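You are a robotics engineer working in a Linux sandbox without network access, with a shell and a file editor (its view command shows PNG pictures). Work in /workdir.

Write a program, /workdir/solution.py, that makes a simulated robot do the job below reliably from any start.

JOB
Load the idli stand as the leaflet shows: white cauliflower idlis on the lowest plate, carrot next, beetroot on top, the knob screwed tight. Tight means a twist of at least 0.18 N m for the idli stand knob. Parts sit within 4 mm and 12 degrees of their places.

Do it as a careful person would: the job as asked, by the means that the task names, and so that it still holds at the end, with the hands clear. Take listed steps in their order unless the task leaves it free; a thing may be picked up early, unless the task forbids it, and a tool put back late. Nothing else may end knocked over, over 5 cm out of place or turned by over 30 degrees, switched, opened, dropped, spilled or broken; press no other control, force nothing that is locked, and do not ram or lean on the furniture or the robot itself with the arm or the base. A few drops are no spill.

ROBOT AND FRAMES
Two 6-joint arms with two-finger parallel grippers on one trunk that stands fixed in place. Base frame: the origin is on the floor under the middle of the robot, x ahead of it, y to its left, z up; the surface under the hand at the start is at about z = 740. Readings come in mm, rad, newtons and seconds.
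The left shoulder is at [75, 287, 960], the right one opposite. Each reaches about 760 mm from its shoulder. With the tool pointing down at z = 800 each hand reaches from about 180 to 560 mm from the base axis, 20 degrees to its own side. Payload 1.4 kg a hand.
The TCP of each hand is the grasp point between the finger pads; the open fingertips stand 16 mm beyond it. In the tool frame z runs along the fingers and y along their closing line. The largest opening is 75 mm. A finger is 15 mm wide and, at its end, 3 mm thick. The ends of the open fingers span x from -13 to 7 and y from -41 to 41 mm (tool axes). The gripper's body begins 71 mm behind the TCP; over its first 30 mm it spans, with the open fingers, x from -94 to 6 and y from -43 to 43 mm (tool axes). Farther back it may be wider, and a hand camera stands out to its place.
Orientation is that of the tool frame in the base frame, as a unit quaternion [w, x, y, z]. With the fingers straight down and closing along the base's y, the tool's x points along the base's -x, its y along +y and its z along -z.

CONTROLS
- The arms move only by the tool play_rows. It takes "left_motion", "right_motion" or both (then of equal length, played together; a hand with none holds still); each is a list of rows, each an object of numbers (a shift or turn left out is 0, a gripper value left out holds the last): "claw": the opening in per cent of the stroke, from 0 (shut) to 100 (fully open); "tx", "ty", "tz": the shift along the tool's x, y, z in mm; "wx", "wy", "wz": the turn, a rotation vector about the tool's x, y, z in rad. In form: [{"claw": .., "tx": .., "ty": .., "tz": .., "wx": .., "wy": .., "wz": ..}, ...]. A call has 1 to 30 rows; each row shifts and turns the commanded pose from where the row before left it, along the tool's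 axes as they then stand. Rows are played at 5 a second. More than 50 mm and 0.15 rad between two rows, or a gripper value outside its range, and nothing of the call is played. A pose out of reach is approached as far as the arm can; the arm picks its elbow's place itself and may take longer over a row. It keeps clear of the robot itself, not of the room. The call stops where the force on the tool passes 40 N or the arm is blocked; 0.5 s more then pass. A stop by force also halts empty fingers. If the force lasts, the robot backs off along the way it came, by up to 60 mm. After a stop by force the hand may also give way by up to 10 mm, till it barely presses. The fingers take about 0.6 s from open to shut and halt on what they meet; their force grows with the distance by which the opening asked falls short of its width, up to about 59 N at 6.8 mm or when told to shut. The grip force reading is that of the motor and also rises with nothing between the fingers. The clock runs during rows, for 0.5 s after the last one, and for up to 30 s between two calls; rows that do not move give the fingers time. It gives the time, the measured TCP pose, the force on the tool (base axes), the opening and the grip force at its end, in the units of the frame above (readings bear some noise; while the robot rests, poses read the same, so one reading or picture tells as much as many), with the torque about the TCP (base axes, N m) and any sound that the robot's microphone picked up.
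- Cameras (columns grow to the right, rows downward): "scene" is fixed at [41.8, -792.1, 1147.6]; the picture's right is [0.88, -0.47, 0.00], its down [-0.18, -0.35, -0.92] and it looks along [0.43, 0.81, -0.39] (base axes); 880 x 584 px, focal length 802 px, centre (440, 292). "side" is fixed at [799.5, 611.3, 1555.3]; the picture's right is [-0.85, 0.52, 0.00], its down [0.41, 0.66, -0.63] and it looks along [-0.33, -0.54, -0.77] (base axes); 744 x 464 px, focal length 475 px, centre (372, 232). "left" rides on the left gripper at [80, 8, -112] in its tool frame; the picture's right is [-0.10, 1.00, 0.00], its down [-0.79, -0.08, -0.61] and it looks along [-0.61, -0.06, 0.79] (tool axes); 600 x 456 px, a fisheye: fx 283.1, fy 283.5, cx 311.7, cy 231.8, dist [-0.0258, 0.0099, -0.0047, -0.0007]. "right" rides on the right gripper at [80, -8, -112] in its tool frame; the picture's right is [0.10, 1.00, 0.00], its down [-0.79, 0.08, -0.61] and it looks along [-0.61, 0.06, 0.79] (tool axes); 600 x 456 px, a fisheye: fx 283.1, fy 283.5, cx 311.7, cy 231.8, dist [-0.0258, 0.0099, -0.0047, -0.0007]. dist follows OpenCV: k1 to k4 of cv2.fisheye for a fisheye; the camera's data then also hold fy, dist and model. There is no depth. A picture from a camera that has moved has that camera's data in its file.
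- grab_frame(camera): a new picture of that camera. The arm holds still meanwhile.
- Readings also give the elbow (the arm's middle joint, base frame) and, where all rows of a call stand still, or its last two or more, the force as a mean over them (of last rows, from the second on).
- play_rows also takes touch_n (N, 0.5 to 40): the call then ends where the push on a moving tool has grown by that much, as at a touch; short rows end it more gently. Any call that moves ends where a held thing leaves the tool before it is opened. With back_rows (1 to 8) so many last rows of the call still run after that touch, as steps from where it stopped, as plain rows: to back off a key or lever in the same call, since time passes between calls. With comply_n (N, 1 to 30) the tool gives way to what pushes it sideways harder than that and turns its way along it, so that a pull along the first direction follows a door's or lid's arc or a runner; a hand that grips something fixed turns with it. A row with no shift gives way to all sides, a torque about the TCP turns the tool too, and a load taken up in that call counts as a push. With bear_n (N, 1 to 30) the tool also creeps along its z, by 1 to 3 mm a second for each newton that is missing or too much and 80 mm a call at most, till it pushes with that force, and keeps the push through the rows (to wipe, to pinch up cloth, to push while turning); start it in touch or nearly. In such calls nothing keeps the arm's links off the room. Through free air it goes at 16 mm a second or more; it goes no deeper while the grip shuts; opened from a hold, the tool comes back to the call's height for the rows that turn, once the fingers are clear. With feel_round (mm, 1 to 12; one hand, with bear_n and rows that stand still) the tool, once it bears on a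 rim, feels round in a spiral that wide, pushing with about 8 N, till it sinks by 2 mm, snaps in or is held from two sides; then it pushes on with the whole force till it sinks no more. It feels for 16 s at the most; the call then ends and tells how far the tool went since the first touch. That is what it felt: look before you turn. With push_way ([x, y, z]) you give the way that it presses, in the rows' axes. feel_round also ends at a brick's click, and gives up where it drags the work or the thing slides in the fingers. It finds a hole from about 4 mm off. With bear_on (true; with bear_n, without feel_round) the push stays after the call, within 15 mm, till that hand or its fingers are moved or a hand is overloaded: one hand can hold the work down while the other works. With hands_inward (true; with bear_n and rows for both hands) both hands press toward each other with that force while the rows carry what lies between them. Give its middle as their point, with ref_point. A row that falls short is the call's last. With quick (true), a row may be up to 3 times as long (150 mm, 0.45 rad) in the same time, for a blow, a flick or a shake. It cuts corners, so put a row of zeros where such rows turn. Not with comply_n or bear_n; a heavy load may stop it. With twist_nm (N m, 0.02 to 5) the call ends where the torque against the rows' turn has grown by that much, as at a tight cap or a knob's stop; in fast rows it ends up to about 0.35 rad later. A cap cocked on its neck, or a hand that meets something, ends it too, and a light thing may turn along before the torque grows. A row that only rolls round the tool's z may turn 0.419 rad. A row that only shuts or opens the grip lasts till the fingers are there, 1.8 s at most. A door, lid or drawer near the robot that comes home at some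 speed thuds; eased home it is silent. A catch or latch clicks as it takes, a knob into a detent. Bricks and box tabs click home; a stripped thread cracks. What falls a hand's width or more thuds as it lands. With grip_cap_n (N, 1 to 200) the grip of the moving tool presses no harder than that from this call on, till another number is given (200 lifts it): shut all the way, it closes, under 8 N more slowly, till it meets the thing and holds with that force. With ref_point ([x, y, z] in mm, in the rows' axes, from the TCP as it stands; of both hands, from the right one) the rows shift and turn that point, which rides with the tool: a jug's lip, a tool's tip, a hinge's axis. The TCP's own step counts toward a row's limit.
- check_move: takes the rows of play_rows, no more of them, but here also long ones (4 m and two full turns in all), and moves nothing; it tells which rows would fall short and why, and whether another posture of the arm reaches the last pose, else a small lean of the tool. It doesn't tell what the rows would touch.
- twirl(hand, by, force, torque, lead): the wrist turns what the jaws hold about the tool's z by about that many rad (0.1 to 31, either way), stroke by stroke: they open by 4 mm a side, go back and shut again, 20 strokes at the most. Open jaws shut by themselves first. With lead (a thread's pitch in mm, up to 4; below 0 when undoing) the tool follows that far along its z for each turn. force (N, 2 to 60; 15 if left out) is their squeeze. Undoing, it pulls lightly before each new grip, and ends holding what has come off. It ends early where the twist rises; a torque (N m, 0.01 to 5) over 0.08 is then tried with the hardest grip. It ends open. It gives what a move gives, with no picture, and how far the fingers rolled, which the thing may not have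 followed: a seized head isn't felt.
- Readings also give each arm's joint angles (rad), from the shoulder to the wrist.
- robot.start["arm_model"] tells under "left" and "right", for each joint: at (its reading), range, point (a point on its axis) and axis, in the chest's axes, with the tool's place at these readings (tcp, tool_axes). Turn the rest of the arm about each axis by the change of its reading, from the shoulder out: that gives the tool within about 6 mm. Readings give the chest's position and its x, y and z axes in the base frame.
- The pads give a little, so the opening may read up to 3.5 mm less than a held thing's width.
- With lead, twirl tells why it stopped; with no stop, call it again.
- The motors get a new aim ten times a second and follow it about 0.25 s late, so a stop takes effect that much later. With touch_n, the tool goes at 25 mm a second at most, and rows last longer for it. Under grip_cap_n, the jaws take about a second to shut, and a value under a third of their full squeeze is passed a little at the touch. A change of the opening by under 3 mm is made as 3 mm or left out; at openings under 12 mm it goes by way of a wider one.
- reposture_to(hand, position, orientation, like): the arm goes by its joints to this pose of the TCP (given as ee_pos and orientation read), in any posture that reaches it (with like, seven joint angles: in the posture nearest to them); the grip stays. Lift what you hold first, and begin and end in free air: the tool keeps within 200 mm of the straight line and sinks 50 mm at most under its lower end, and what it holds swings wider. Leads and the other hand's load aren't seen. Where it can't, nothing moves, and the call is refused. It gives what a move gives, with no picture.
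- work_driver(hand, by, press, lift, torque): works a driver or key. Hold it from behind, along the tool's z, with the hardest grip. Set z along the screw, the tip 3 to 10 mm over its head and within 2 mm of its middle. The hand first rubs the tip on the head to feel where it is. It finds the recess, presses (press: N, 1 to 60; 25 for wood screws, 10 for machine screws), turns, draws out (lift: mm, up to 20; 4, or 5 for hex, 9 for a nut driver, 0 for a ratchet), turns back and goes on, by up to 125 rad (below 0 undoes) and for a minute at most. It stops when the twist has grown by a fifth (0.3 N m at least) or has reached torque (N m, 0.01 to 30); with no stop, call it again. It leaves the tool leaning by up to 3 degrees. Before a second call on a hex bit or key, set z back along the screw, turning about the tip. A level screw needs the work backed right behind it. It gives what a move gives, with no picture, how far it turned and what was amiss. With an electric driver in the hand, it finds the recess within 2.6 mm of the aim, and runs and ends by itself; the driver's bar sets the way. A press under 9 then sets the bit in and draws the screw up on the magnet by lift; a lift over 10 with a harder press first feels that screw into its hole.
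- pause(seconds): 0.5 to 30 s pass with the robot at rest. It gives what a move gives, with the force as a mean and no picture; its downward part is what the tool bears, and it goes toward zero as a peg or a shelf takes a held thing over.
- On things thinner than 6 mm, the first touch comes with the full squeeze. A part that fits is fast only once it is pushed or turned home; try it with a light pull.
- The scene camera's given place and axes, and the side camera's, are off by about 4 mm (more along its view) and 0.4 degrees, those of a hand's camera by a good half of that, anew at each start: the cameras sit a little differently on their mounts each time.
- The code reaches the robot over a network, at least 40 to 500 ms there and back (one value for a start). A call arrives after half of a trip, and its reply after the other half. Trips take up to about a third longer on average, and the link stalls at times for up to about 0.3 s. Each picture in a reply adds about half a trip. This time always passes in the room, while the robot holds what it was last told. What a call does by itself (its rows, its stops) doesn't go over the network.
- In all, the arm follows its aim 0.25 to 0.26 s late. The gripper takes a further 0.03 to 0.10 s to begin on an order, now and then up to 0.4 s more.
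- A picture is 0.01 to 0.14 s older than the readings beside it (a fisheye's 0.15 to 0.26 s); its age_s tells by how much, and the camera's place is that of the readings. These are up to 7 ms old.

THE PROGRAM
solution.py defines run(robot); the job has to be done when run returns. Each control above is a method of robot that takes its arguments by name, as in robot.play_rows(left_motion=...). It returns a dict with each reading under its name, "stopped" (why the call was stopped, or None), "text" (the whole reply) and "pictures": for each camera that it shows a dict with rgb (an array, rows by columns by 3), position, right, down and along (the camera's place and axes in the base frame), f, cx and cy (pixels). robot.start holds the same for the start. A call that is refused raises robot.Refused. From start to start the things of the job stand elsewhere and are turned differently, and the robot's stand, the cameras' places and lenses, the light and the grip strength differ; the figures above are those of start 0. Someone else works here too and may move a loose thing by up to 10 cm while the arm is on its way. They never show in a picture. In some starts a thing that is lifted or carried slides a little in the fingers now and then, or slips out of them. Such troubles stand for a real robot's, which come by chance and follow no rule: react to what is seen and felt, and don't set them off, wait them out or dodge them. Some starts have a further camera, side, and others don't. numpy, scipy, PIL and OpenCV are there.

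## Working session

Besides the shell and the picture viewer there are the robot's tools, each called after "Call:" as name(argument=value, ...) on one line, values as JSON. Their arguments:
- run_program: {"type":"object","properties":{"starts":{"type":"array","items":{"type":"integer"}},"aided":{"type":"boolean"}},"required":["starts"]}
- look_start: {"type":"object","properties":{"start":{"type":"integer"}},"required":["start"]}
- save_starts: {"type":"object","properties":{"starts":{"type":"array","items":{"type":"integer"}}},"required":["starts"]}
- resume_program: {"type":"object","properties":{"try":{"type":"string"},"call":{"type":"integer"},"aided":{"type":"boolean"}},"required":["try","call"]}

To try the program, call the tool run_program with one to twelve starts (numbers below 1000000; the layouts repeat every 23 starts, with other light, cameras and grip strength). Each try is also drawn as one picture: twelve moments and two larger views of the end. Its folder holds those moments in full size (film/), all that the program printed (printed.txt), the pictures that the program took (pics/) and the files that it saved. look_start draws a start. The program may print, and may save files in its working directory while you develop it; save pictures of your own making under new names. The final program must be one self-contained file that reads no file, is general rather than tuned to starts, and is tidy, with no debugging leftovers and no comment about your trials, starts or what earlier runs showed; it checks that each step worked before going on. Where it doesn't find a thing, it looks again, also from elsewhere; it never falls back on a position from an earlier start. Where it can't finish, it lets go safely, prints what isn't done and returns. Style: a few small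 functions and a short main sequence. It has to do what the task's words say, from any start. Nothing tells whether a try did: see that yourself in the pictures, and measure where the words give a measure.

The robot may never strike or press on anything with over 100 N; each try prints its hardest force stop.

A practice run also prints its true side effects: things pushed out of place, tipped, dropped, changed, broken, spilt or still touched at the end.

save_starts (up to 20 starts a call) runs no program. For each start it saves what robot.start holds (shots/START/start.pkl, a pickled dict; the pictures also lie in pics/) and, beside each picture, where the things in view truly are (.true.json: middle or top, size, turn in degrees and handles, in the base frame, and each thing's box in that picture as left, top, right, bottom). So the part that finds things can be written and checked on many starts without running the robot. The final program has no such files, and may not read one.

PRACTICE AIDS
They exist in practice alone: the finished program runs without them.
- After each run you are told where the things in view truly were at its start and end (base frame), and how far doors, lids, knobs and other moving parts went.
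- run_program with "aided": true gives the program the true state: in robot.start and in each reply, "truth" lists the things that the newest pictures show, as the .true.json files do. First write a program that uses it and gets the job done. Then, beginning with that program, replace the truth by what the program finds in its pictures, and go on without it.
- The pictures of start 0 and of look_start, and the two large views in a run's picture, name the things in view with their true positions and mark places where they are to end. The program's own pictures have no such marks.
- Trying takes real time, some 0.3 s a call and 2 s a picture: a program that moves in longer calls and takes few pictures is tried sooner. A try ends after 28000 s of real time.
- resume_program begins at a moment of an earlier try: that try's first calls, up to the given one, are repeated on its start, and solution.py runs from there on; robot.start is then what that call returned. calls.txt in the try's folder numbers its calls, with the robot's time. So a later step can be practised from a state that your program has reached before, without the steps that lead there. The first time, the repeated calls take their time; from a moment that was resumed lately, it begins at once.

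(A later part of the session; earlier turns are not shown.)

View /workdir/tmp/a.png

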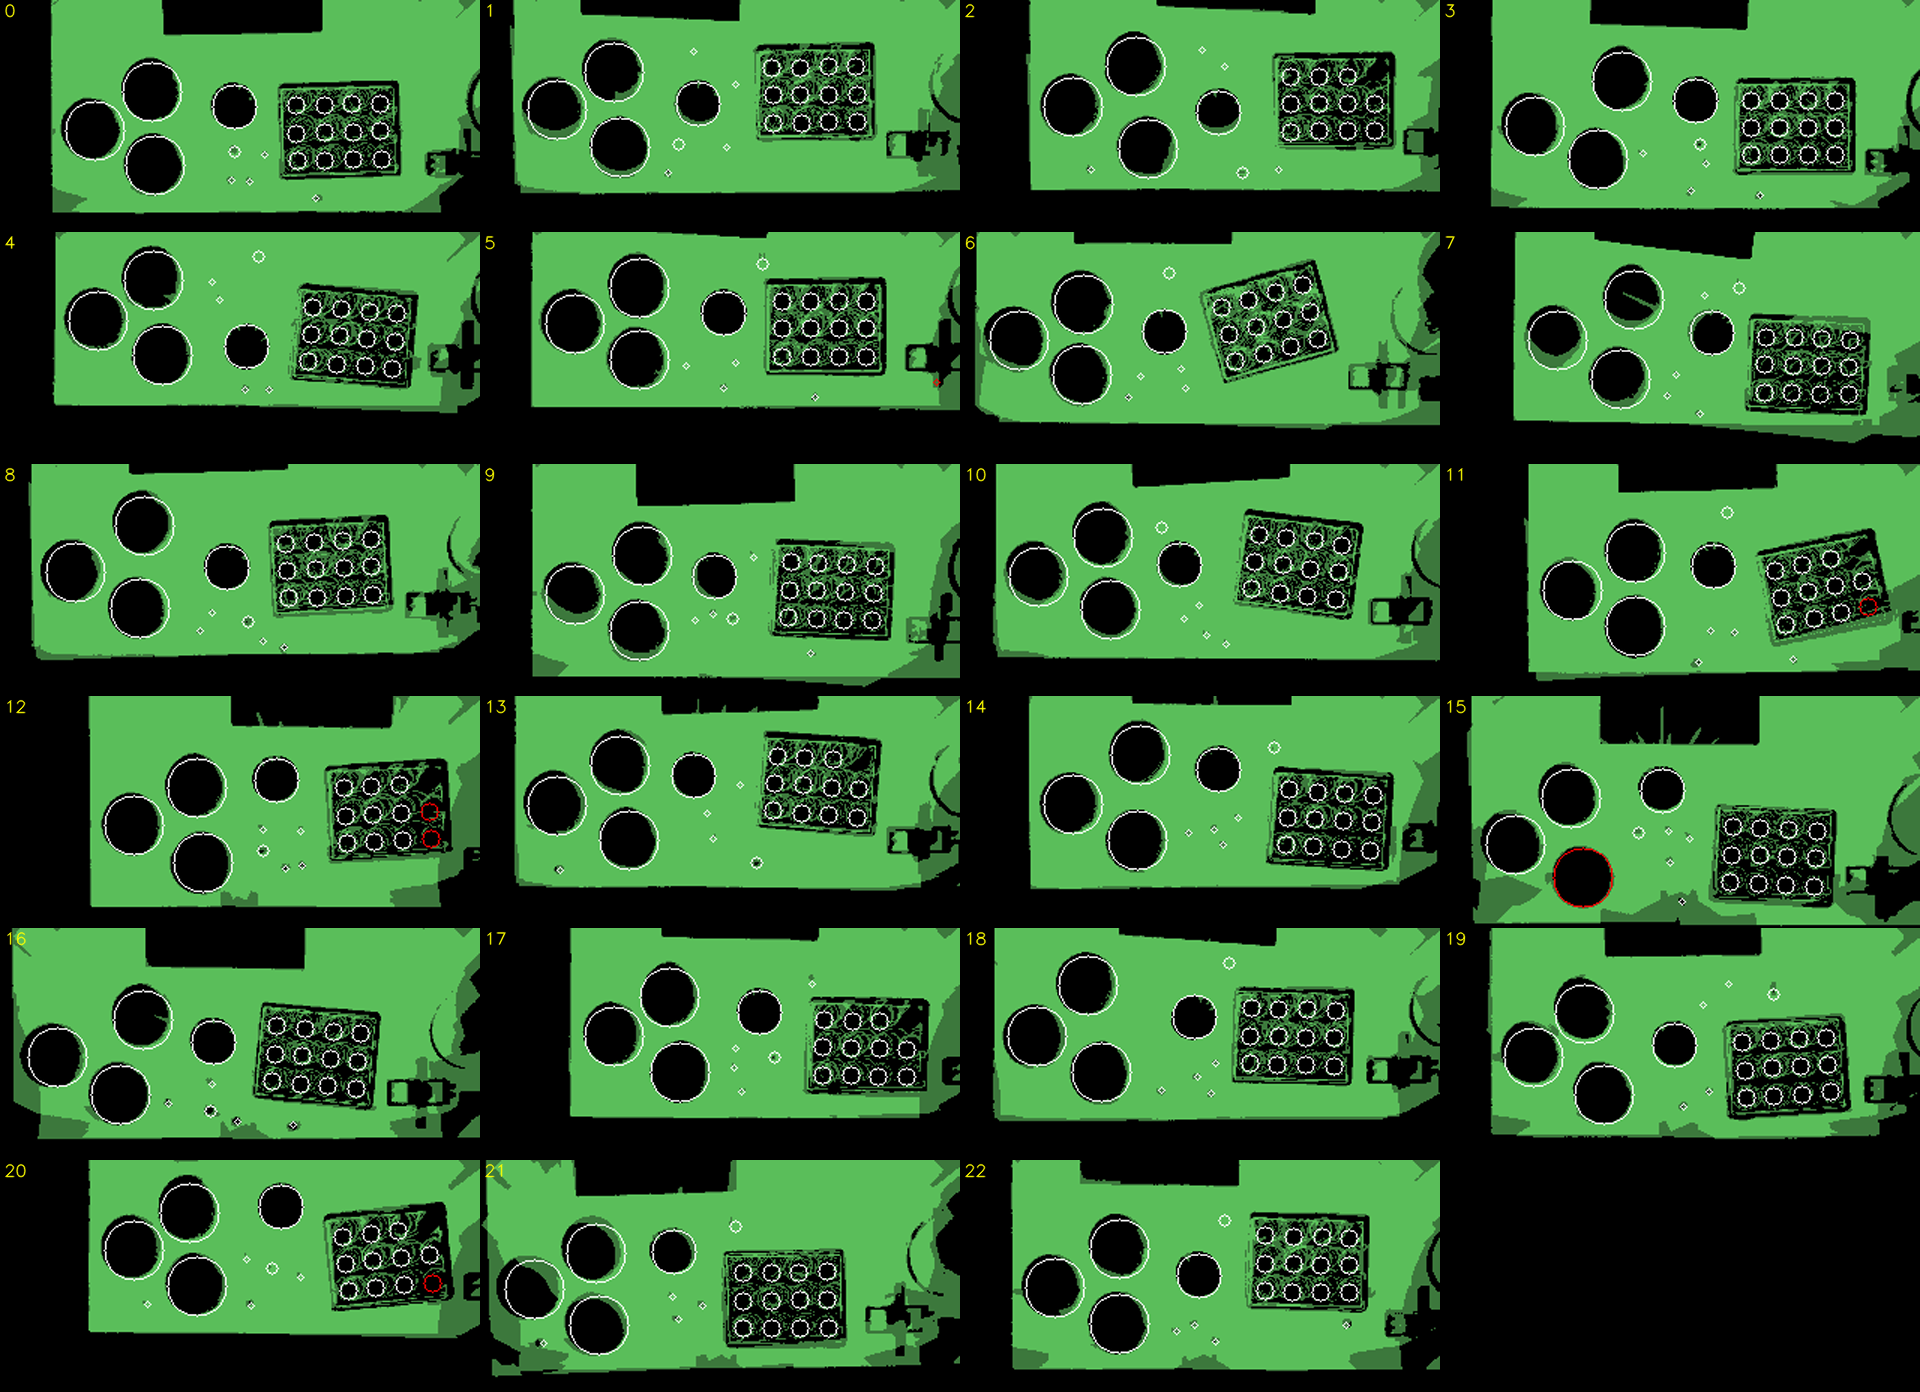

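View /workdir/tmp/b.png

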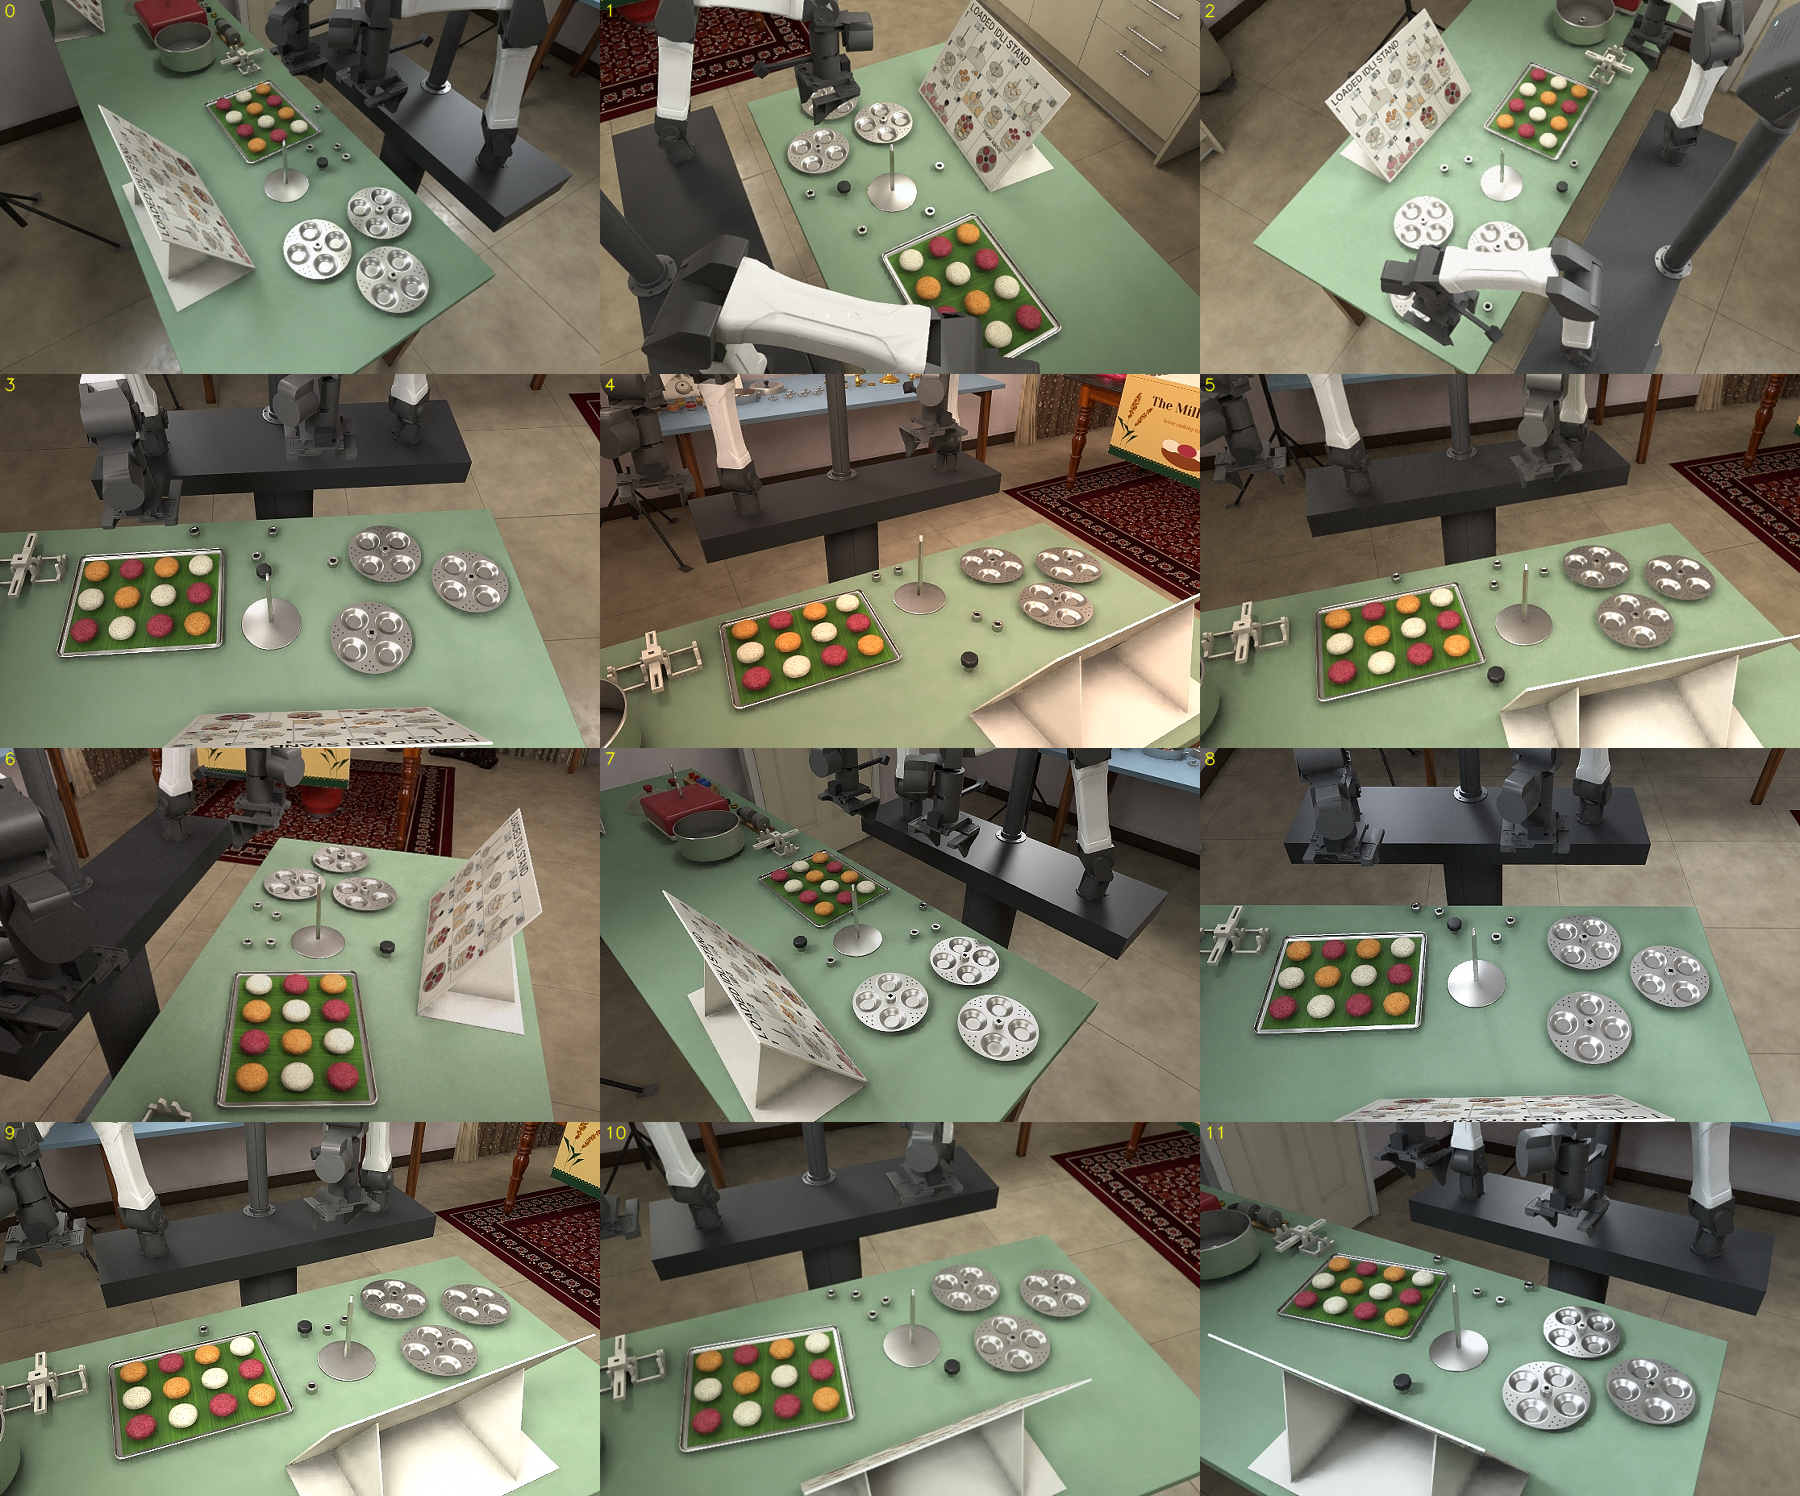

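```bash
cd /workdir; wc -l src/*.py; cat src/a_head.py src/b_kin.py
```

```text
   42 src/a_head.py
  104 src/b_kin.py
  245 src/c_view.py
  208 src/d_map.py
  170 src/e_arm.py
  103 src/f_plan.py
   56 src/f_seek.py
  238 src/g_hold.py
  247 src/h_job.py
 1413 total
"""Load the idli stand: spacers, plates and idlis in the leaflet's order, then the knob.

Lengths are in mm and angles in rad. The motors' readings are several degrees off, so all planning
is done in a map that the hand cameras build together with an estimate of each arm's errors.
"""
from collections import Counter, namedtuple
from contextlib import suppress
from functools import partial
from itertools import product

import cv2
import numpy as np
from scipy import ndimage
from scipy.linalg import block_diag
from scipy.spatial import cKDTree
from scipy.spatial.transform import Rotation

TABLE = 740.0
UP = np.array([0.0, 0.0, 1.0])
DEG = np.pi / 180
QUARTER = np.pi / 2

# The parts in the leaflet's order. An idli goes by its colour.
COLOURS = ('white', 'carrot', 'beetroot')
PARTS = ['foot', *(name for colour in COLOURS for name in ['spacer', 'plate'] + 4 * [colour]), 'spacer', 'knob']

# Outline of each kind of thing as it lies: radius, height, half thickness (0 for a flat ring).
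SHAPES = {'plate': (81.2, 754.0, 0), 'foot': (61.2, 742.5, 0), 'idli': (26.4, 757.4, 13.6),
          'knob': (17.2, 764.0, 12.5), 'spacer': (11.3, 755.0, 0)}
TOPS = {'plate': 768.0, 'foot': 752.0, 'idli': 771.0, 'spacer': 756.0, 'knob': 772.0}
ROD_TOP, FIRST_SEAT, KNOB_HEIGHT = 911.0, 750.0, 924.0
STACKED = {'spacer': 16.0, 'plate': 28.0, 'knob': 38.0}  # how much higher a part makes the stack


class Trouble(Exception):
    """A step did not work, but may be tried again."""


class Stuck(Exception):
    """The job cannot be finished."""


# ---------------------------------------------------------------- geometry of the arms

LOW = np.array([-2.583, -1.536, 0.55, -1.536, 0.035, -2.059])
HIGH = np.array([3.019, 2.059, 3.054, 1.536, 3.107, 2.059])
UPPER_ARM, FOREARM, FOREARM_BEND, WRIST, HAND = 264.0, 252.25, 0.2402, 74.0, np.array([44.0, 0, 166.3])


def rot(axis, angle):
    """Turn about the x, y or z axis (0, 1, 2)."""
    i, j, R = (axis + 1) % 3, (axis + 2) % 3, np.eye(3)
    R[i, i] = R[j, j] = np.cos(angle)
    R[j, i] = np.sin(angle)
    R[i, j] = -R[j, i]
    return R


def turn(vector):
    return cv2.Rodrigues(np.array(vector, float))[0]


def turn_of(R):
    return Rotation.from_matrix(R).as_rotvec()


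def wrap(angle, period=2 * np.pi):
    return (angle + period / 2) % period - period / 2


def ring(n):
    angles = np.arange(n) * 2 * np.pi / n
    return np.c_[np.cos(angles), np.sin(angles), np.zeros(n)]


def grid(spans, counts):
    """All points of an even grid around zero."""
    lines = [np.linspace(-span, span, n) for span, n in zip(spans, counts)]
    return np.stack(np.meshgrid(*lines), -1).reshape(-1, len(lines))


def apart(a, b):
    """Distance on the table."""
    return np.hypot(a[0] - b[0], a[1] - b[1])


def bearing(a, b):
    """Direction on the table from a to b."""
    return np.arctan2(b[1] - a[1], b[0] - a[0])


def tool(heading, lean=0.0):
    """Fingers down, the camera's side toward heading and raised by lean."""
    return rot(2, heading) @ rot(1, -lean) @ np.diag([1.0, -1.0, -1.0])


def shoulder(side):
    return np.array([60.0, 300.0 * side, 960.0])


def forward(side, q):
    """The tool's place and axes, and the places of the joints between shoulder and hand."""
    R = rot(2, -side * q[0])
    joints = [shoulder(side) + 20 * R[:, 0]]
    for pitch, length in zip(np.cumsum(q[1:4]) - [0, FOREARM_BEND, 0], (UPPER_ARM, FOREARM, WRIST)):
        joints.append(joints[-1] + length * (R @ [np.sin(pitch), 0, np.cos(pitch)]))
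    R = R @ rot(1, q[1:4].sum()) @ rot(0, -side * (q[4] - np.pi / 2)) @ rot(2, -side * q[5])
    return joints[-1] + R @ HAND, R, joints


def inverse(side, p, R):
    """Joint angles for a pose of the tool; the elbow is stretched where it is too far."""
    w = p - R @ HAND - shoulder(side)
    azimuth = np.arctan2(w[1], w[0])
    M = rot(2, -azimuth) @ R
    pitch, yaw = np.arctan2(M[0, 2], M[2, 2]) % (2 * np.pi), -np.arcsin(np.clip(M[1, 2], -1, 1))
    N = (rot(1, pitch) @ rot(0, yaw)).T @ M
    r, h = np.hypot(w[0], w[1]) - 20 - WRIST * np.sin(pitch), w[2] - WRIST * np.cos(pitch)
    bend = np.arccos(np.clip((r * r + h * h - UPPER_ARM ** 2 - FOREARM ** 2) / (2 * UPPER_ARM * FOREARM), -1, 1))
    lift = np.arctan2(r, h) - np.arctan2(FOREARM * np.sin(bend), UPPER_ARM + FOREARM * np.cos(bend))
    elbow = bend + FOREARM_BEND
    return np.array([-side * azimuth, lift, elbow, pitch - lift - elbow, np.pi / 2 - side * yaw,
                     -side * np.arctan2(N[1, 0], N[0, 0])])


def leeway(q):
    """How far the joints are from their limits."""
    return min((q - LOW).min(), (HIGH - q).min())


def limited(q):
    """The nearest angles that the joints can take."""
    return np.clip(q, LOW + 0.02, HIGH - 0.02)


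def weight_torques(side, q, load):
    """Rough torque (N m) of the arm's own weight and a load (N) on its four middle joints."""
    p, R, joints = forward(side, q)
    masses = [(1.3, (joints[0] + joints[1]) / 2), (1.0, (joints[1] + joints[2]) / 2), (0.6, joints[3]),
              (0.7, p - R @ [44, 0, 110]), (load / 9.8, p)]
    swung = rot(2, -side * q[0])
    axes = [swung[:, 1]] * 3 + [-side * (swung @ rot(1, q[1:4].sum()))[:, 0]]
    moments = [sum(m * (c - joint) for m, c in masses[i:]) for i, joint in enumerate(joints)]
    return np.array([9.8e-3 * (m[0] * a[1] - m[1] * a[0]) for m, a in zip(moments, axes)])
```

```bash
cd /workdir; cat src/c_view.py src/d_map.py
```

```text
# ---------------------------------------------------------------- pictures

# For each kind, the band of radii that is not green and the band around it that is, in shares of its radius.
BANDS = {'plate': (0.5, 0.92, 1.06, 1.25), 'foot': (0.4, 0.9, 1.08, 1.3), 'idli': (0, 0.8, 1.2, 1.5),
         'knob': (0, 0.8, 1.3, 1.7), 'spacer': (0.55, 0.95, 1.3, 1.9)}
# The steam holes of a plate whose square hole lies along the axes, and its cups.
DOTS = np.concatenate([np.array([[56, 0, 1], [65.6, 6.8, 1], [65.6, -6.8, 1], [73.6, 0, 1], [72.2, 14, 1],
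                                 [72.2, -14, 1]]) @ rot(2, k * np.pi / 2) for k in range(4)])
CUPS = 48.5 * ring(8)[1::2] + 4 * UP


class Sighting:
    """A thing as fitted in one picture: quality is the share of its outline that fits, seen the share in view."""

    def __init__(self, kind, c, cov, quality=1.0, seen=1.0, axes=None):
        self.name, self.kind, self.c, self.cov = kind, kind, c, cov + 0.2 ** 2 * np.eye(3)
        self.quality, self.seen, self.axes = quality, seen, axes


class View:
    """A hand camera's picture, with the camera's place t and axes R in the map."""

    def __init__(self, picture, mount, gap, load):
        self.lens, (self.t, self.R) = picture, mount
        self.rgb = cv2.GaussianBlur(picture['rgb'].astype(np.float32), (0, 0), 0.6)
        self.beside_fingers = self.free = self.beside_gripper(gap)
        if load is not None:
            self.free = cv2.fillConvexPoly(self.free.copy(), cv2.convexHull(np.int32(self.project(load))), 0)
        red, green, blue = cv2.split(self.rgb)
        other = (2 * red + blue) / 3
        ratio = (cv2.GaussianBlur(other, (0, 0), 0.7) + 2) / (cv2.GaussianBlur(green, (0, 0), 0.7) + 2)
        table = (self.beside_fingers > 0) & (ratio < 0.92) & (ratio > 0.6) & (blue > 0.62 * green) & (green > 45) & (red < green)
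        usual, self.level = (np.median(ratio[table]), np.median(green[table])) if table.sum() > 200 else (0.8, 150)
        self.hue = ratio / usual - 1
        self.tint = (other - usual * green) / self.level
        self.grey = green / self.level
        dark = np.clip((0.45 - self.grey) / 0.1, 0, 1) * (self.hue > -0.08)
        self.solid = np.maximum(np.clip((self.hue - 0.04) / 0.08, 0, 1), dark).astype(np.float32)
        self.spots = cKDTree(np.r_[self.dark_spots(), [[-99, -99]]])

    def project(self, points):
        X, lens = (np.asarray(points) - self.t) @ self.R, self.lens
        r = np.hypot(X[..., 0], X[..., 1]) + 1e-9
        angle = np.minimum(np.arctan2(r, X[..., 2]), 1.5)
        scale = angle * np.polyval([*lens['dist'][::-1], 1], angle * angle) / r
        return np.stack([lens['f'] * scale * X[..., 0] + lens['cx'], lens['fy'] * scale * X[..., 1] + lens['cy']], -1)

    @staticmethod
    def at(image, pixels):
        """The image's values at these pixels."""
        flat = np.asarray(pixels, np.float32).reshape(len(pixels), -1, 2)
        values = cv2.remap(image, flat[..., 0], flat[..., 1], cv2.INTER_LINEAR)
        return values.reshape(pixels.shape[:-1] + image.shape[2:])

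    def beside_gripper(self, gap):
        """1 where the picture shows the room, 0 on the gripper and the lens's dark border."""
        mask = np.zeros(self.rgb.shape[:2], np.uint8)
        finger = np.array([[7, 0, 16], [7, 3, 16], [7, 7, -5], [7, 29, -48], [7, 29, -64], [-90, 20, -64],
                           [-90, -1, -64], [-5, 0, 16]]) + [0, gap / 2, 0]
        body = [[7, y, -56] for y in np.linspace(-44, 44, 5)] + [[7, 44, -200], [7, -44, -200]]
        for part in (finger, finger * [1, -1, 1], body):
            cv2.fillPoly(mask, [np.int32(self.project(part))], 1)
        rows, columns = np.indices(mask.shape)
        mask[np.hypot(columns - self.lens['cx'], rows - self.lens['cy']) > 1.04 * self.lens['f']] = 1
        mask[[0, -1]] = mask[:, [0, -1]] = 1
        return 1 - cv2.dilate(mask, np.ones((7, 7), np.uint8)).astype(np.float32)

    def outline(self, kind, c):
        """Points on the outline that such a thing has with its middle at c."""
        radius, _, half = SHAPES[kind]
        circle = ring(96 if radius > 40 else 40)
        if not half:
            return c + radius * circle
        size = np.array([radius, radius, half])
        eye = (self.t - c) / size
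        distance = np.linalg.norm(eye)
        eye = eye / distance
        across = np.cross(eye, [0.3, 0.9, 0])
        across /= np.linalg.norm(across)
        rim = circle @ np.array([across, np.cross(eye, across), eye])
        return c + size * (eye / distance + np.sqrt(max(1 - distance ** -2, 0.01)) * rim)

    @staticmethod
    def normals(pixels):
        """The outward directions of a closed line of pixels."""
        along = np.roll(pixels, -1, 0) - np.roll(pixels, 1, 0)
        normals = np.c_[along[:, 1], -along[:, 0]] / (np.linalg.norm(along, axis=1)[:, None] + 1e-9)
        return normals * np.sign(np.sum(normals * (pixels - pixels.mean(0))))

    def edges(self, kind, c, reach):
        """Where the thing gives way to green near its expected outline: pixels, normals, found, in view."""
        pixels = self.project(self.outline(kind, c))
        normals, steps = self.normals(pixels), np.arange(-reach - 3, reach + 3.01, 0.5)
        rays = pixels[:, None] + steps[:, None] * normals[:, None]
        value = self.at(-self.grey if kind == 'knob' else self.tint, rays)
        green, free = 1 - self.at(self.solid, rays), self.at(self.free, rays) > 0.5
        drop = value[:, 4:-8] + value[:, 5:-7] - value[:, 7:-5] - value[:, 8:-4]
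        i, k = np.arange(len(rays)), np.argmax(drop * (0.05 + green[:, 12:]) * (1.05 - green[:, 3:-9]), 1)
        for _ in range(2):
            k = np.clip(k, 1, drop.shape[1] - 2)
            k += np.argmax([drop[i, k - 1], drop[i, k], drop[i, k + 1]], 0) - 1
        k = np.clip(k, 1, drop.shape[1] - 2)
        before, peak, after = drop[i, k - 1], drop[i, k], drop[i, k + 1]
        offset = steps[k + 6] + 0.5 * np.clip(0.5 * (before - after) / np.minimum(before - 2 * peak + after, -1e-6), -1, 1)
        seen = free[:, len(steps) // 2]
        found = seen & free[i, k + 6] & (green[i, k + 12] > 0.4) & (peak > 0.03)
        return pixels + offset[:, None] * normals, normals, found, seen

    def fit(self, kind, guess, rough=6.0, slack=6.0):
        """Fit the outline from a guess that is about rough off on the table and slack in height."""
        c = np.array(guess, float)
        scale = self.lens['f'] / np.linalg.norm(c - self.t)
        for reach in (np.clip(round(rough * scale), 4, 16), 4, 3):
            pixels, normals, found, seen = self.edges(kind, c, reach)
            if found.mean() < 0.25:
                return None
            for tolerance in (reach / 2, reach / 4, 0.6, 0.6):
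                errors = [np.sum((self.project(self.outline(kind, c + d)) - pixels) * normals, 1) for d in 0.1 * np.eye(4, 3)]
                error = errors.pop()
                J = 10 * (errors - error).T
                weights = found / (1 + (error / tolerance) ** 2) ** 2
                c -= np.linalg.solve(J.T @ (weights[:, None] * J) + np.diag([1e-3, 1e-3, slack ** -2]),
                                     J.T @ (weights * error) + UP * (c - guess) / slack ** 2)
            if np.linalg.norm(c - guess) > 3 * (rough + slack):
                return None
        good = found & (abs(error) < 1 + 0.01 * SHAPES[kind][0] * scale)
        if good.mean() < 0.25:
            return None
        J = np.c_[J, np.ones(len(J))][good]
        cov = np.linalg.inv(J.T @ J * 100 / len(good) + np.diag([1e-4, 1e-4, 1e-4, 0.4 ** -2]))[:3, :3]
        return Sighting(kind, c, cov, good.sum() / max(seen.sum(), 1), seen.mean())

    def inside(self, image, c, radius):
        """The image's median over a level disc, or None where the disc is mostly hidden."""
        pixels = self.project(c + np.concatenate([radius * k * ring(12) for k in (0.3, 0.65, 1)]))
        free = self.at(self.free, pixels) > 0.5
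        return np.median(self.at(image, pixels)[free], 0) if free.mean() > 0.5 else None

    def colour(self, c, radius=15):
        """'white', 'carrot', 'beetroot', 'dark' or 'green' around c; None where hidden."""
        rgb = self.inside(self.rgb, c, radius)
        if rgb is None:
            return None
        red, green, blue = rgb / self.level
        if red > 1.5 * green and blue > 0.9 * green:
            return 'beetroot'
        if red > 1.15 * green and blue < 0.75 * green:
            return 'carrot'
        if self.inside(self.solid, c, radius) < 0.5:
            return 'green'
        return 'dark' if green < 0.6 else 'white'

    def guesses(self, searched, step=2.5):
        """Places where a disc stands out from the green, for each searched (kind, height)."""
        span = min(1.9 * (self.t[2] - TABLE), 480)
        line, height = np.arange(-span, span, step), 754.0
        cells = np.stack([*np.meshgrid(self.t[0] + line, self.t[1] + line), np.full((len(line),) * 2, height)], -1)
        pixels = self.project(cells)
        free = self.at(self.free, pixels)
        solid = self.at(self.solid, pixels) * free
        for kind, z in searched:
            bands, least = BANDS[kind], 0.3 if kind == 'spacer' else 0.5
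            shrink = (self.t[2] - z) / (self.t[2] - height)
            if shrink < 0.35:
                continue
            radius = SHAPES[kind][0] / shrink / step
            n = int(radius * bands[3]) + 1
            distance = np.hypot(*np.mgrid[-n:n + 1, -n:n + 1]) / radius
            discs = [np.float32((distance >= a) & (distance <= b)) for a, b in (bands[:2], bands[2:])]
            shown, filled = ([cv2.filter2D(m, -1, d / d.sum(), borderType=0) for d in discs] for m in (free, solid))
            score = (filled[0] / (shown[0] + 0.02) - filled[1] / (shown[1] + 0.02)) * (np.minimum(*shown) > 0.35)
            for c in cells[(score > least) & (score == ndimage.maximum_filter(score, int(1.2 * radius) | 1))]:
                yield kind, self.t + (c - self.t) * shrink

    def sightings(self, expected, searched, slack):
        """The things that show well, from the expected (kind, place) and from a search of the picture."""
        found = []
        for i, (kind, guess) in enumerate([*expected, *self.guesses(searched)]):
            radius, _, half = SHAPES[kind]
            if any(apart(guess, s.c) < SHAPES[s.kind][0] for s in found) or apart(guess, self.t) > 2.2 * (self.t[2] - guess[2]):
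                continue
            s = self.fit(kind, guess, 4 + 0.08 * radius, slack)
            if s and (s.quality < 0.7 or s.seen < 0.5):
                s = s if i < len(expected) and s.quality > 0.55 and s.seen > 0.3 and apart(s.c, guess) < 6 else None
            if kind == 'plate':
                s = self.level_plate(s.c if s else guess, 1.5 if s else 7.5) or s
            if s and abs(s.c[2] - guess[2]) < 2.5 * slack:
                colour = self.colour(s.c + 0.6 * half * UP, 0.6 * radius)
                if colour in {'idli': COLOURS, 'knob': ('dark', 'white')}.get(kind, [colour]):
                    s.name = colour if kind == 'idli' else kind
                    found.append(s)
        self.raw = found  #dev
        for s in found: s.t, s.R = self.t, self.R  #dev
        return found

    def locate(self, rims, span):
        """The level shift that puts these closed lines on the best edges, whatever is behind, and how good those are."""
        image = (np.log(self.rgb + 20) @ [[0, 0, 1.5], [1, 3, -1.5], [0, -3, 0]]).astype(np.float32)
        points, shift = np.concatenate(rims), np.zeros(3)
        normals = 1.2 * np.concatenate([self.normals(self.project(rim)) for rim in rims])
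        for reach in (span, 0.7):
            shifts = shift + grid([reach, reach, 0], (25, 25, 1))
            pixels = self.project(points + shifts[:, None])
            step = np.linalg.norm(self.at(image, pixels - normals) - self.at(image, pixels + normals), axis=-1)
            free = self.at(self.beside_fingers, pixels)
            score = (free * np.tanh(step / 0.25)).sum(1) / (free.sum(1) + 4)
            shift = shifts[score.argmax()]
        return shift, score.max()

    def dark_spots(self):
        """The middles of the small dark spots in the picture."""
        around = cv2.morphologyEx(self.grey, cv2.MORPH_CLOSE, cv2.getStructuringElement(cv2.MORPH_ELLIPSE, (13, 13)))
        depth = cv2.GaussianBlur(1 - self.grey / (around + 0.05), (0, 0), 1.2) * self.beside_fingers
        labels, _ = ndimage.label((depth > 0.17) & (depth > 0.6 * cv2.dilate(depth, np.ones((7, 7), np.uint8))))
        small = [i + 1 for i, box in enumerate(ndimage.find_objects(labels)) if max(labels[box].shape) < 13]
        return np.reshape(ndimage.center_of_mass(depth, labels, small), (-1, 2))[:, ::-1]

    def plate(self, c, axes, guesses, spread):
        """A sighting of a plate by its steam holes, or None.

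        The guesses are shifts and turns from c and axes; spread tells how large these usually are."""
        def holes(x):
            turns = Rotation.from_rotvec(x[..., 3:]).as_matrix() @ axes
            return self.project(c + x[..., None, :3] + DOTS @ turns.swapaxes(-1, -2))
        x = guesses[np.minimum(self.spots.query(holes(guesses), distance_upper_bound=6)[0], 6).sum(1).argmin()]
        for tolerance in (3, 3, 2, 2, 1.5, 1, 1):
            pixels = holes(x + np.r_[np.diag(spread) / 100, [np.zeros(6)]])
            errors, nearest = self.spots.query(pixels[-1])
            weights = np.repeat(1 / (1 + (errors / tolerance) ** 2) ** 2, 2)
            J = 100 * (pixels[:-1] - pixels[-1]).reshape(6, -1)
            cov = np.linalg.inv(J * weights @ J.T + 0.2 * np.eye(6))
            x = x + spread * (cov @ (J @ (weights * (self.spots.data[nearest] - pixels[-1]).ravel()) - 0.2 * x / spread))
        if (errors < 1.2).sum() >= 10:
            return Sighting('plate', c + x[:3], (cov * np.outer(spread, spread))[:3, :3], axes=turn(x[3:]) @ axes)
        return None

    def level_plate(self, c, span):
        """A sighting of a level plate within span of c, however it is turned; None where its holes do not show."""
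        if np.linalg.norm(c - self.t) > 320 or self.inside(self.grey, c, 60) is None:
            return None
        count = round(span / 1.5) + 1
        return self.plate(c, np.eye(3), grid([span, span, 0, 0, 0, QUARTER / 2], (count, count, 1, 1, 1, 41)),
                          np.array([6, 6, 6, 0.01, 0.01, 1]))


# ---------------------------------------------------------------- the map and the arms' errors

# An arm's errors: joint offsets, what is left of them near the present posture, bending under
# weight, shift and tilt of its mount, and shift and turn of its camera.
OFFSET, LOCAL, BENDING, SHIFT, TILT, CAMERA_SHIFT, CAMERA_TURN = map(
    slice, (0, 6, 12, 16, 19, 21, 24), (6, 12, 16, 19, 21, 24, 27))
USUAL_ERRORS = np.r_[0, 0.008, np.zeros(10), 0.0008, 0.0005, 0.008, 0.012, 0, 0, -3, 0, -0.018, 0, 0, -2, np.zeros(3)]
ERROR_SPREAD = np.r_[0.008, 0.01, 0.01, 0.055, 0.04, 0.055, 0.002, 0.0015, 0.0015, 0.004, 0.004, 0.005,
                     0.0006, 0.0012, 0.004, 0.01, 14, 7, 5, 0.005, 0.008, 2.5, 2.5, 3, 0.004, 0.004, 0.002]
ERRORS = len(USUAL_ERRORS)
CELL = 4.0
CELLS = np.stack(np.meshgrid(np.arange(140, 760, CELL), np.arange(-640, 640, CELL), [TABLE], indexing='ij'), -1)[:, :, 0]


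class Thing:
    """A thing in the map."""

    def __init__(self, world, name):
        self.world, self.name, self.kind = world, name, 'idli' if name in COLOURS else name
        self.slot = np.arange(len(world.x), len(world.x) + 3)
        self.sightings, self.last_seen, self.yaw, self.failed_headings = 0, -1, None, []

    @property
    def c(self):
        return self.world.x[self.slot]

    @property
    def in_view(self):
        """Whether the newest picture shows it."""
        return self.last_seen == self.world.looks

    def yaw_after(self, start, end):
        """Its yaw once a hand that took it at one heading has turned to another."""
        return end if self.yaw is None else self.yaw + end - start

    def note(self, sighting, counts):
        self.sightings, self.last_seen = self.sightings + counts, self.world.looks
        if sighting.axes is not None:
            yaw = np.arctan2(sighting.axes[1, 0], sighting.axes[0, 0])
            self.yaw = yaw if self.yaw is None else self.yaw + wrap(yaw - self.yaw, QUARTER)


class World:
    """A Kalman filter over both arms' errors and the places of the things."""

    def __init__(self):
        self.x, self.P = np.tile(USUAL_ERRORS, 2), np.diag(np.tile(ERROR_SPREAD, 2) ** 2)
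        self.things, self.looks, self.todo = [], 0, [*PARTS, 'tightening']
        self.bare, self.back = np.zeros(CELLS.shape[:2]), 620.0  # where the table showed; how far it is surely free
        self.site = self.stand = None  # the stand's place of work; once it is there, its foot or top plate
        self.seat, self.filled = FIRST_SEAT, []  # the top of the stack on the rod; the top plate's cups in use

    def loose(self, *names):
        """The well-seen things with these names that lie on the table, the nearest to the site first."""
        things = [t for t in self.things if t.name in names and t.sightings > 1 and t is not self.stand]
        return things if self.site is None else sorted(things, key=lambda t: apart(t.c, self.site))

    def missing(self):
        """The names of the parts that are still needed and not in the map."""
        lost = [self.stand.name] if self.stand and self.stand not in self.things else []
        return Counter(n for n in self.todo if n in PARTS) - Counter(t.name for t in self.loose(*PARTS)) + Counter(lost)

    def cup(self, index):
        """The middle of an idli that sits in this cup of the top plate."""
        return self.stand.c + rot(2, self.stand.yaw) @ CUPS[index]

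    def add(self, name, c, spread=(60, 60, 0.5)):
        thing = Thing(self, name)
        self.x, self.P = np.r_[self.x, c], np.pad(self.P, (0, 3))
        self.P[thing.slot, thing.slot] = np.square(spread)
        self.things.append(thing)
        return thing

    def loosen(self, thing, spread):
        """Allow for the thing having been nudged."""
        self.P[thing.slot[:2], thing.slot[:2]] += spread ** 2

    def fade(self, slot, keep, spread):
        """Forget part of what is known about these states."""
        self.x[slot] *= keep
        self.P[slot] *= keep
        self.P[:, slot] *= keep
        self.P[slot, slot] += (1 - keep ** 2) * spread ** 2

    def compare(self, pairs, arm, view, sway, blur):
        """For (thing, sighting) pairs: how they differ, how that depends on the state, and its noise."""
        H, noise = np.zeros((3 * len(pairs), len(self.x))), np.zeros((3 * len(pairs),) * 2)
        for i, (thing, s) in enumerate(pairs):
            rows = slice(3 * i, 3 * i + 3)
            H[rows, arm.slot] = -sway[:3] - np.cross(sway[3:].T, s.c - view.t).T
            H[rows, thing.slot] = np.eye(3)
            noise[rows, rows] = s.cov * blur ** 2
        return np.ravel([s.c - thing.c for thing, s in pairs]), H, noise

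    def correct(self, difference, H, noise):
        gain = np.linalg.solve(H @ self.P @ H.T + noise, H @ self.P).T
        self.x = self.x + gain @ difference
        self.P = self.P - gain @ H @ self.P
        self.P = (self.P + self.P.T) / 2

    def pair_up(self, sightings, reach):
        """Pair sightings with known things within reach, by the shift on which most of them agree."""
        near = [(t, s) for s in sightings for t in self.things if t.name == s.name and np.linalg.norm(t.c - s.c) < reach]
        offsets = np.reshape([(s.c - t.c)[:2] for t, s in near], (-1, 2))
        gaps = np.linalg.norm(offsets - np.r_[[[0, 0]], offsets][:, None], axis=2)
        gaps = gaps[np.argmax((gaps < 18).sum(1) + 2 * (np.arange(len(gaps)) == 0))]
        pairs = {}
        for i in gaps.argsort():
            thing, s = near[i]
            if gaps[i] < 40 and thing not in pairs and s not in pairs.values():
                pairs[thing] = s
        return list(pairs.items())

    def agreeing(self, pairs, compare):
        """The pairs without those that disagree with the others or with what is known."""
        pairs = list(pairs)
        while pairs:
            difference, H, noise = compare(pairs)
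            W = np.linalg.inv(H @ self.P @ H.T + noise)
            pulls = (W @ difference).reshape(-1, 3)
            misfits = [p @ np.linalg.solve(W[3 * i:3 * i + 3, 3 * i:3 * i + 3], p) for i, p in enumerate(pulls)]
            if max(misfits) < 25:
                break
            pairs.pop(np.argmax(misfits))
        return pairs

    def find(self, arm, view, sway):
        """The sightings in a picture, and the (kind, height) that it was searched for."""
        lift = sway[2] + np.cross(sway[3:].T, 150 * view.R[:, 2])[:, 2]
        slack = 4 + 2 * np.sqrt(lift @ self.P[np.ix_(arm.slot, arm.slot)] @ lift)
        searched = [(kind, shape[1]) for kind, shape in SHAPES.items()]
        if self.stand and self.stand.kind == 'plate':
            searched.insert(0, ('plate', self.stand.c[2]))
        expected = sorted(((t.kind, t.c) for t in self.things), key=lambda e: (-SHAPES[e[0]][0], -e[1][2]))
        return [s for s in view.sightings(expected, searched, slack) if distances(s.c).min() < CELL], searched

    def take_in(self, arm, view, blur):
        """Correct the map by a picture; with a blur above 1 only roughly."""
        view.t, view.R, sway = arm.camera()
        sightings, searched = self.find(arm, view, sway)
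        compare = partial(self.compare, arm=arm, view=view, sway=sway, blur=blur)
        pairs = self.pair_up(sightings, 35 if blur == 1 else 110)
        if 2 * len(self.agreeing(pairs, compare)) < sum(apart(t.c, s.c) < 15 for t, s in pairs):
            self.P[arm.slot, arm.slot] += (0.2 * ERROR_SPREAD) ** 2  # it is the arm that is off, not the things
            dev.log('   doubt arm', [s.c - t.c for t, s in pairs])  #dev
        unmoved, owners = dict(self.agreeing(pairs, compare)), {s: t for t, s in pairs}
        for s in sightings:
            if s.quality > 0.8 and s.seen > 0.6 and owners.get(s) not in unmoved:
                if s in owners:
                    self.loosen(owners[s], 30)
                    dev.log('   nudged', s.name, s.c - owners[s].c)  #dev
                else:
                    height = min((z for kind, z in searched if kind == s.kind), key=lambda z: abs(z - s.c[2]))
                    pairs.append((self.add(s.name, [*s.c[:2], height]), s))
        pairs = self.agreeing(pairs, compare)
        if pairs:
            self.correct(*compare(pairs))
        for thing, s in pairs:
            thing.note(s, blur == 1)
            if thing.sightings > 2:
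                self.back = max(self.back, thing.c[0] + SHAPES[thing.kind][0] + 25)
        view.t, view.R, _ = arm.camera()
        self.prune(view)
        view.pairs = pairs  #dev

    def prune(self, view):
        """Forget things where the picture shows bare green or another thing."""
        shown = [t for t in self.things if t.in_view]
        for thing in self.things[:]:
            radius = SHAPES[thing.kind][0]
            if thing not in shown:
                replaced = any(apart(t.c, thing.c) < 0.7 * (radius + SHAPES[t.kind][0]) for t in shown)
                cover = view.inside(view.solid, thing.c, 0.8 * radius)
                gone = cover is not None and cover < 0.1 and apart(thing.c, view.t) < view.t[2] - TABLE
                if replaced or gone:
                    self.things.remove(thing)
                    dev.log('   pruned', thing.name, thing.c, thing.sightings, replaced)  #dev
        if self.stand and self.stand not in self.things:
            self.follow_stand()

    def follow_stand(self):
        """If the stand shows elsewhere, take that for its place."""
        for thing in self.things:
            if thing.name == self.stand.name and abs(thing.c[2] - self.stand.c[2]) < 12:
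                thing.yaw = self.stand.yaw if thing.yaw is None else thing.yaw
                self.stand = thing

    def note_table(self, view):
        """Count for each cell of the table how often it showed as bare table top."""
        pixels = view.project(CELLS)
        near = np.linalg.norm(CELLS - view.t, axis=-1) < 2.2 * (view.t[2] - TABLE)
        green = (abs(view.at(view.hue, pixels) + 0.02) < 0.08) & (view.at(view.grey, pixels) > 0.45)
        self.bare += near & green & (view.at(view.free, pixels) > 0.5)

    def room(self):
        """For each cell, how far the bare table reaches around it, with the loose steel parts taken away."""
        bare = self.bare > 0
        for thing in self.things:
            if thing.kind != 'idli':
                bare |= distances(thing.c) < SHAPES[thing.kind][0] + 8
        return CELL * ndimage.distance_transform_edt(np.pad(ndimage.median_filter(bare, 3), 1))[1:-1, 1:-1]


def distances(c):
    """From each cell of the table to c."""
    return np.hypot(CELLS[..., 0] - c[0], CELLS[..., 1] - c[1])
```

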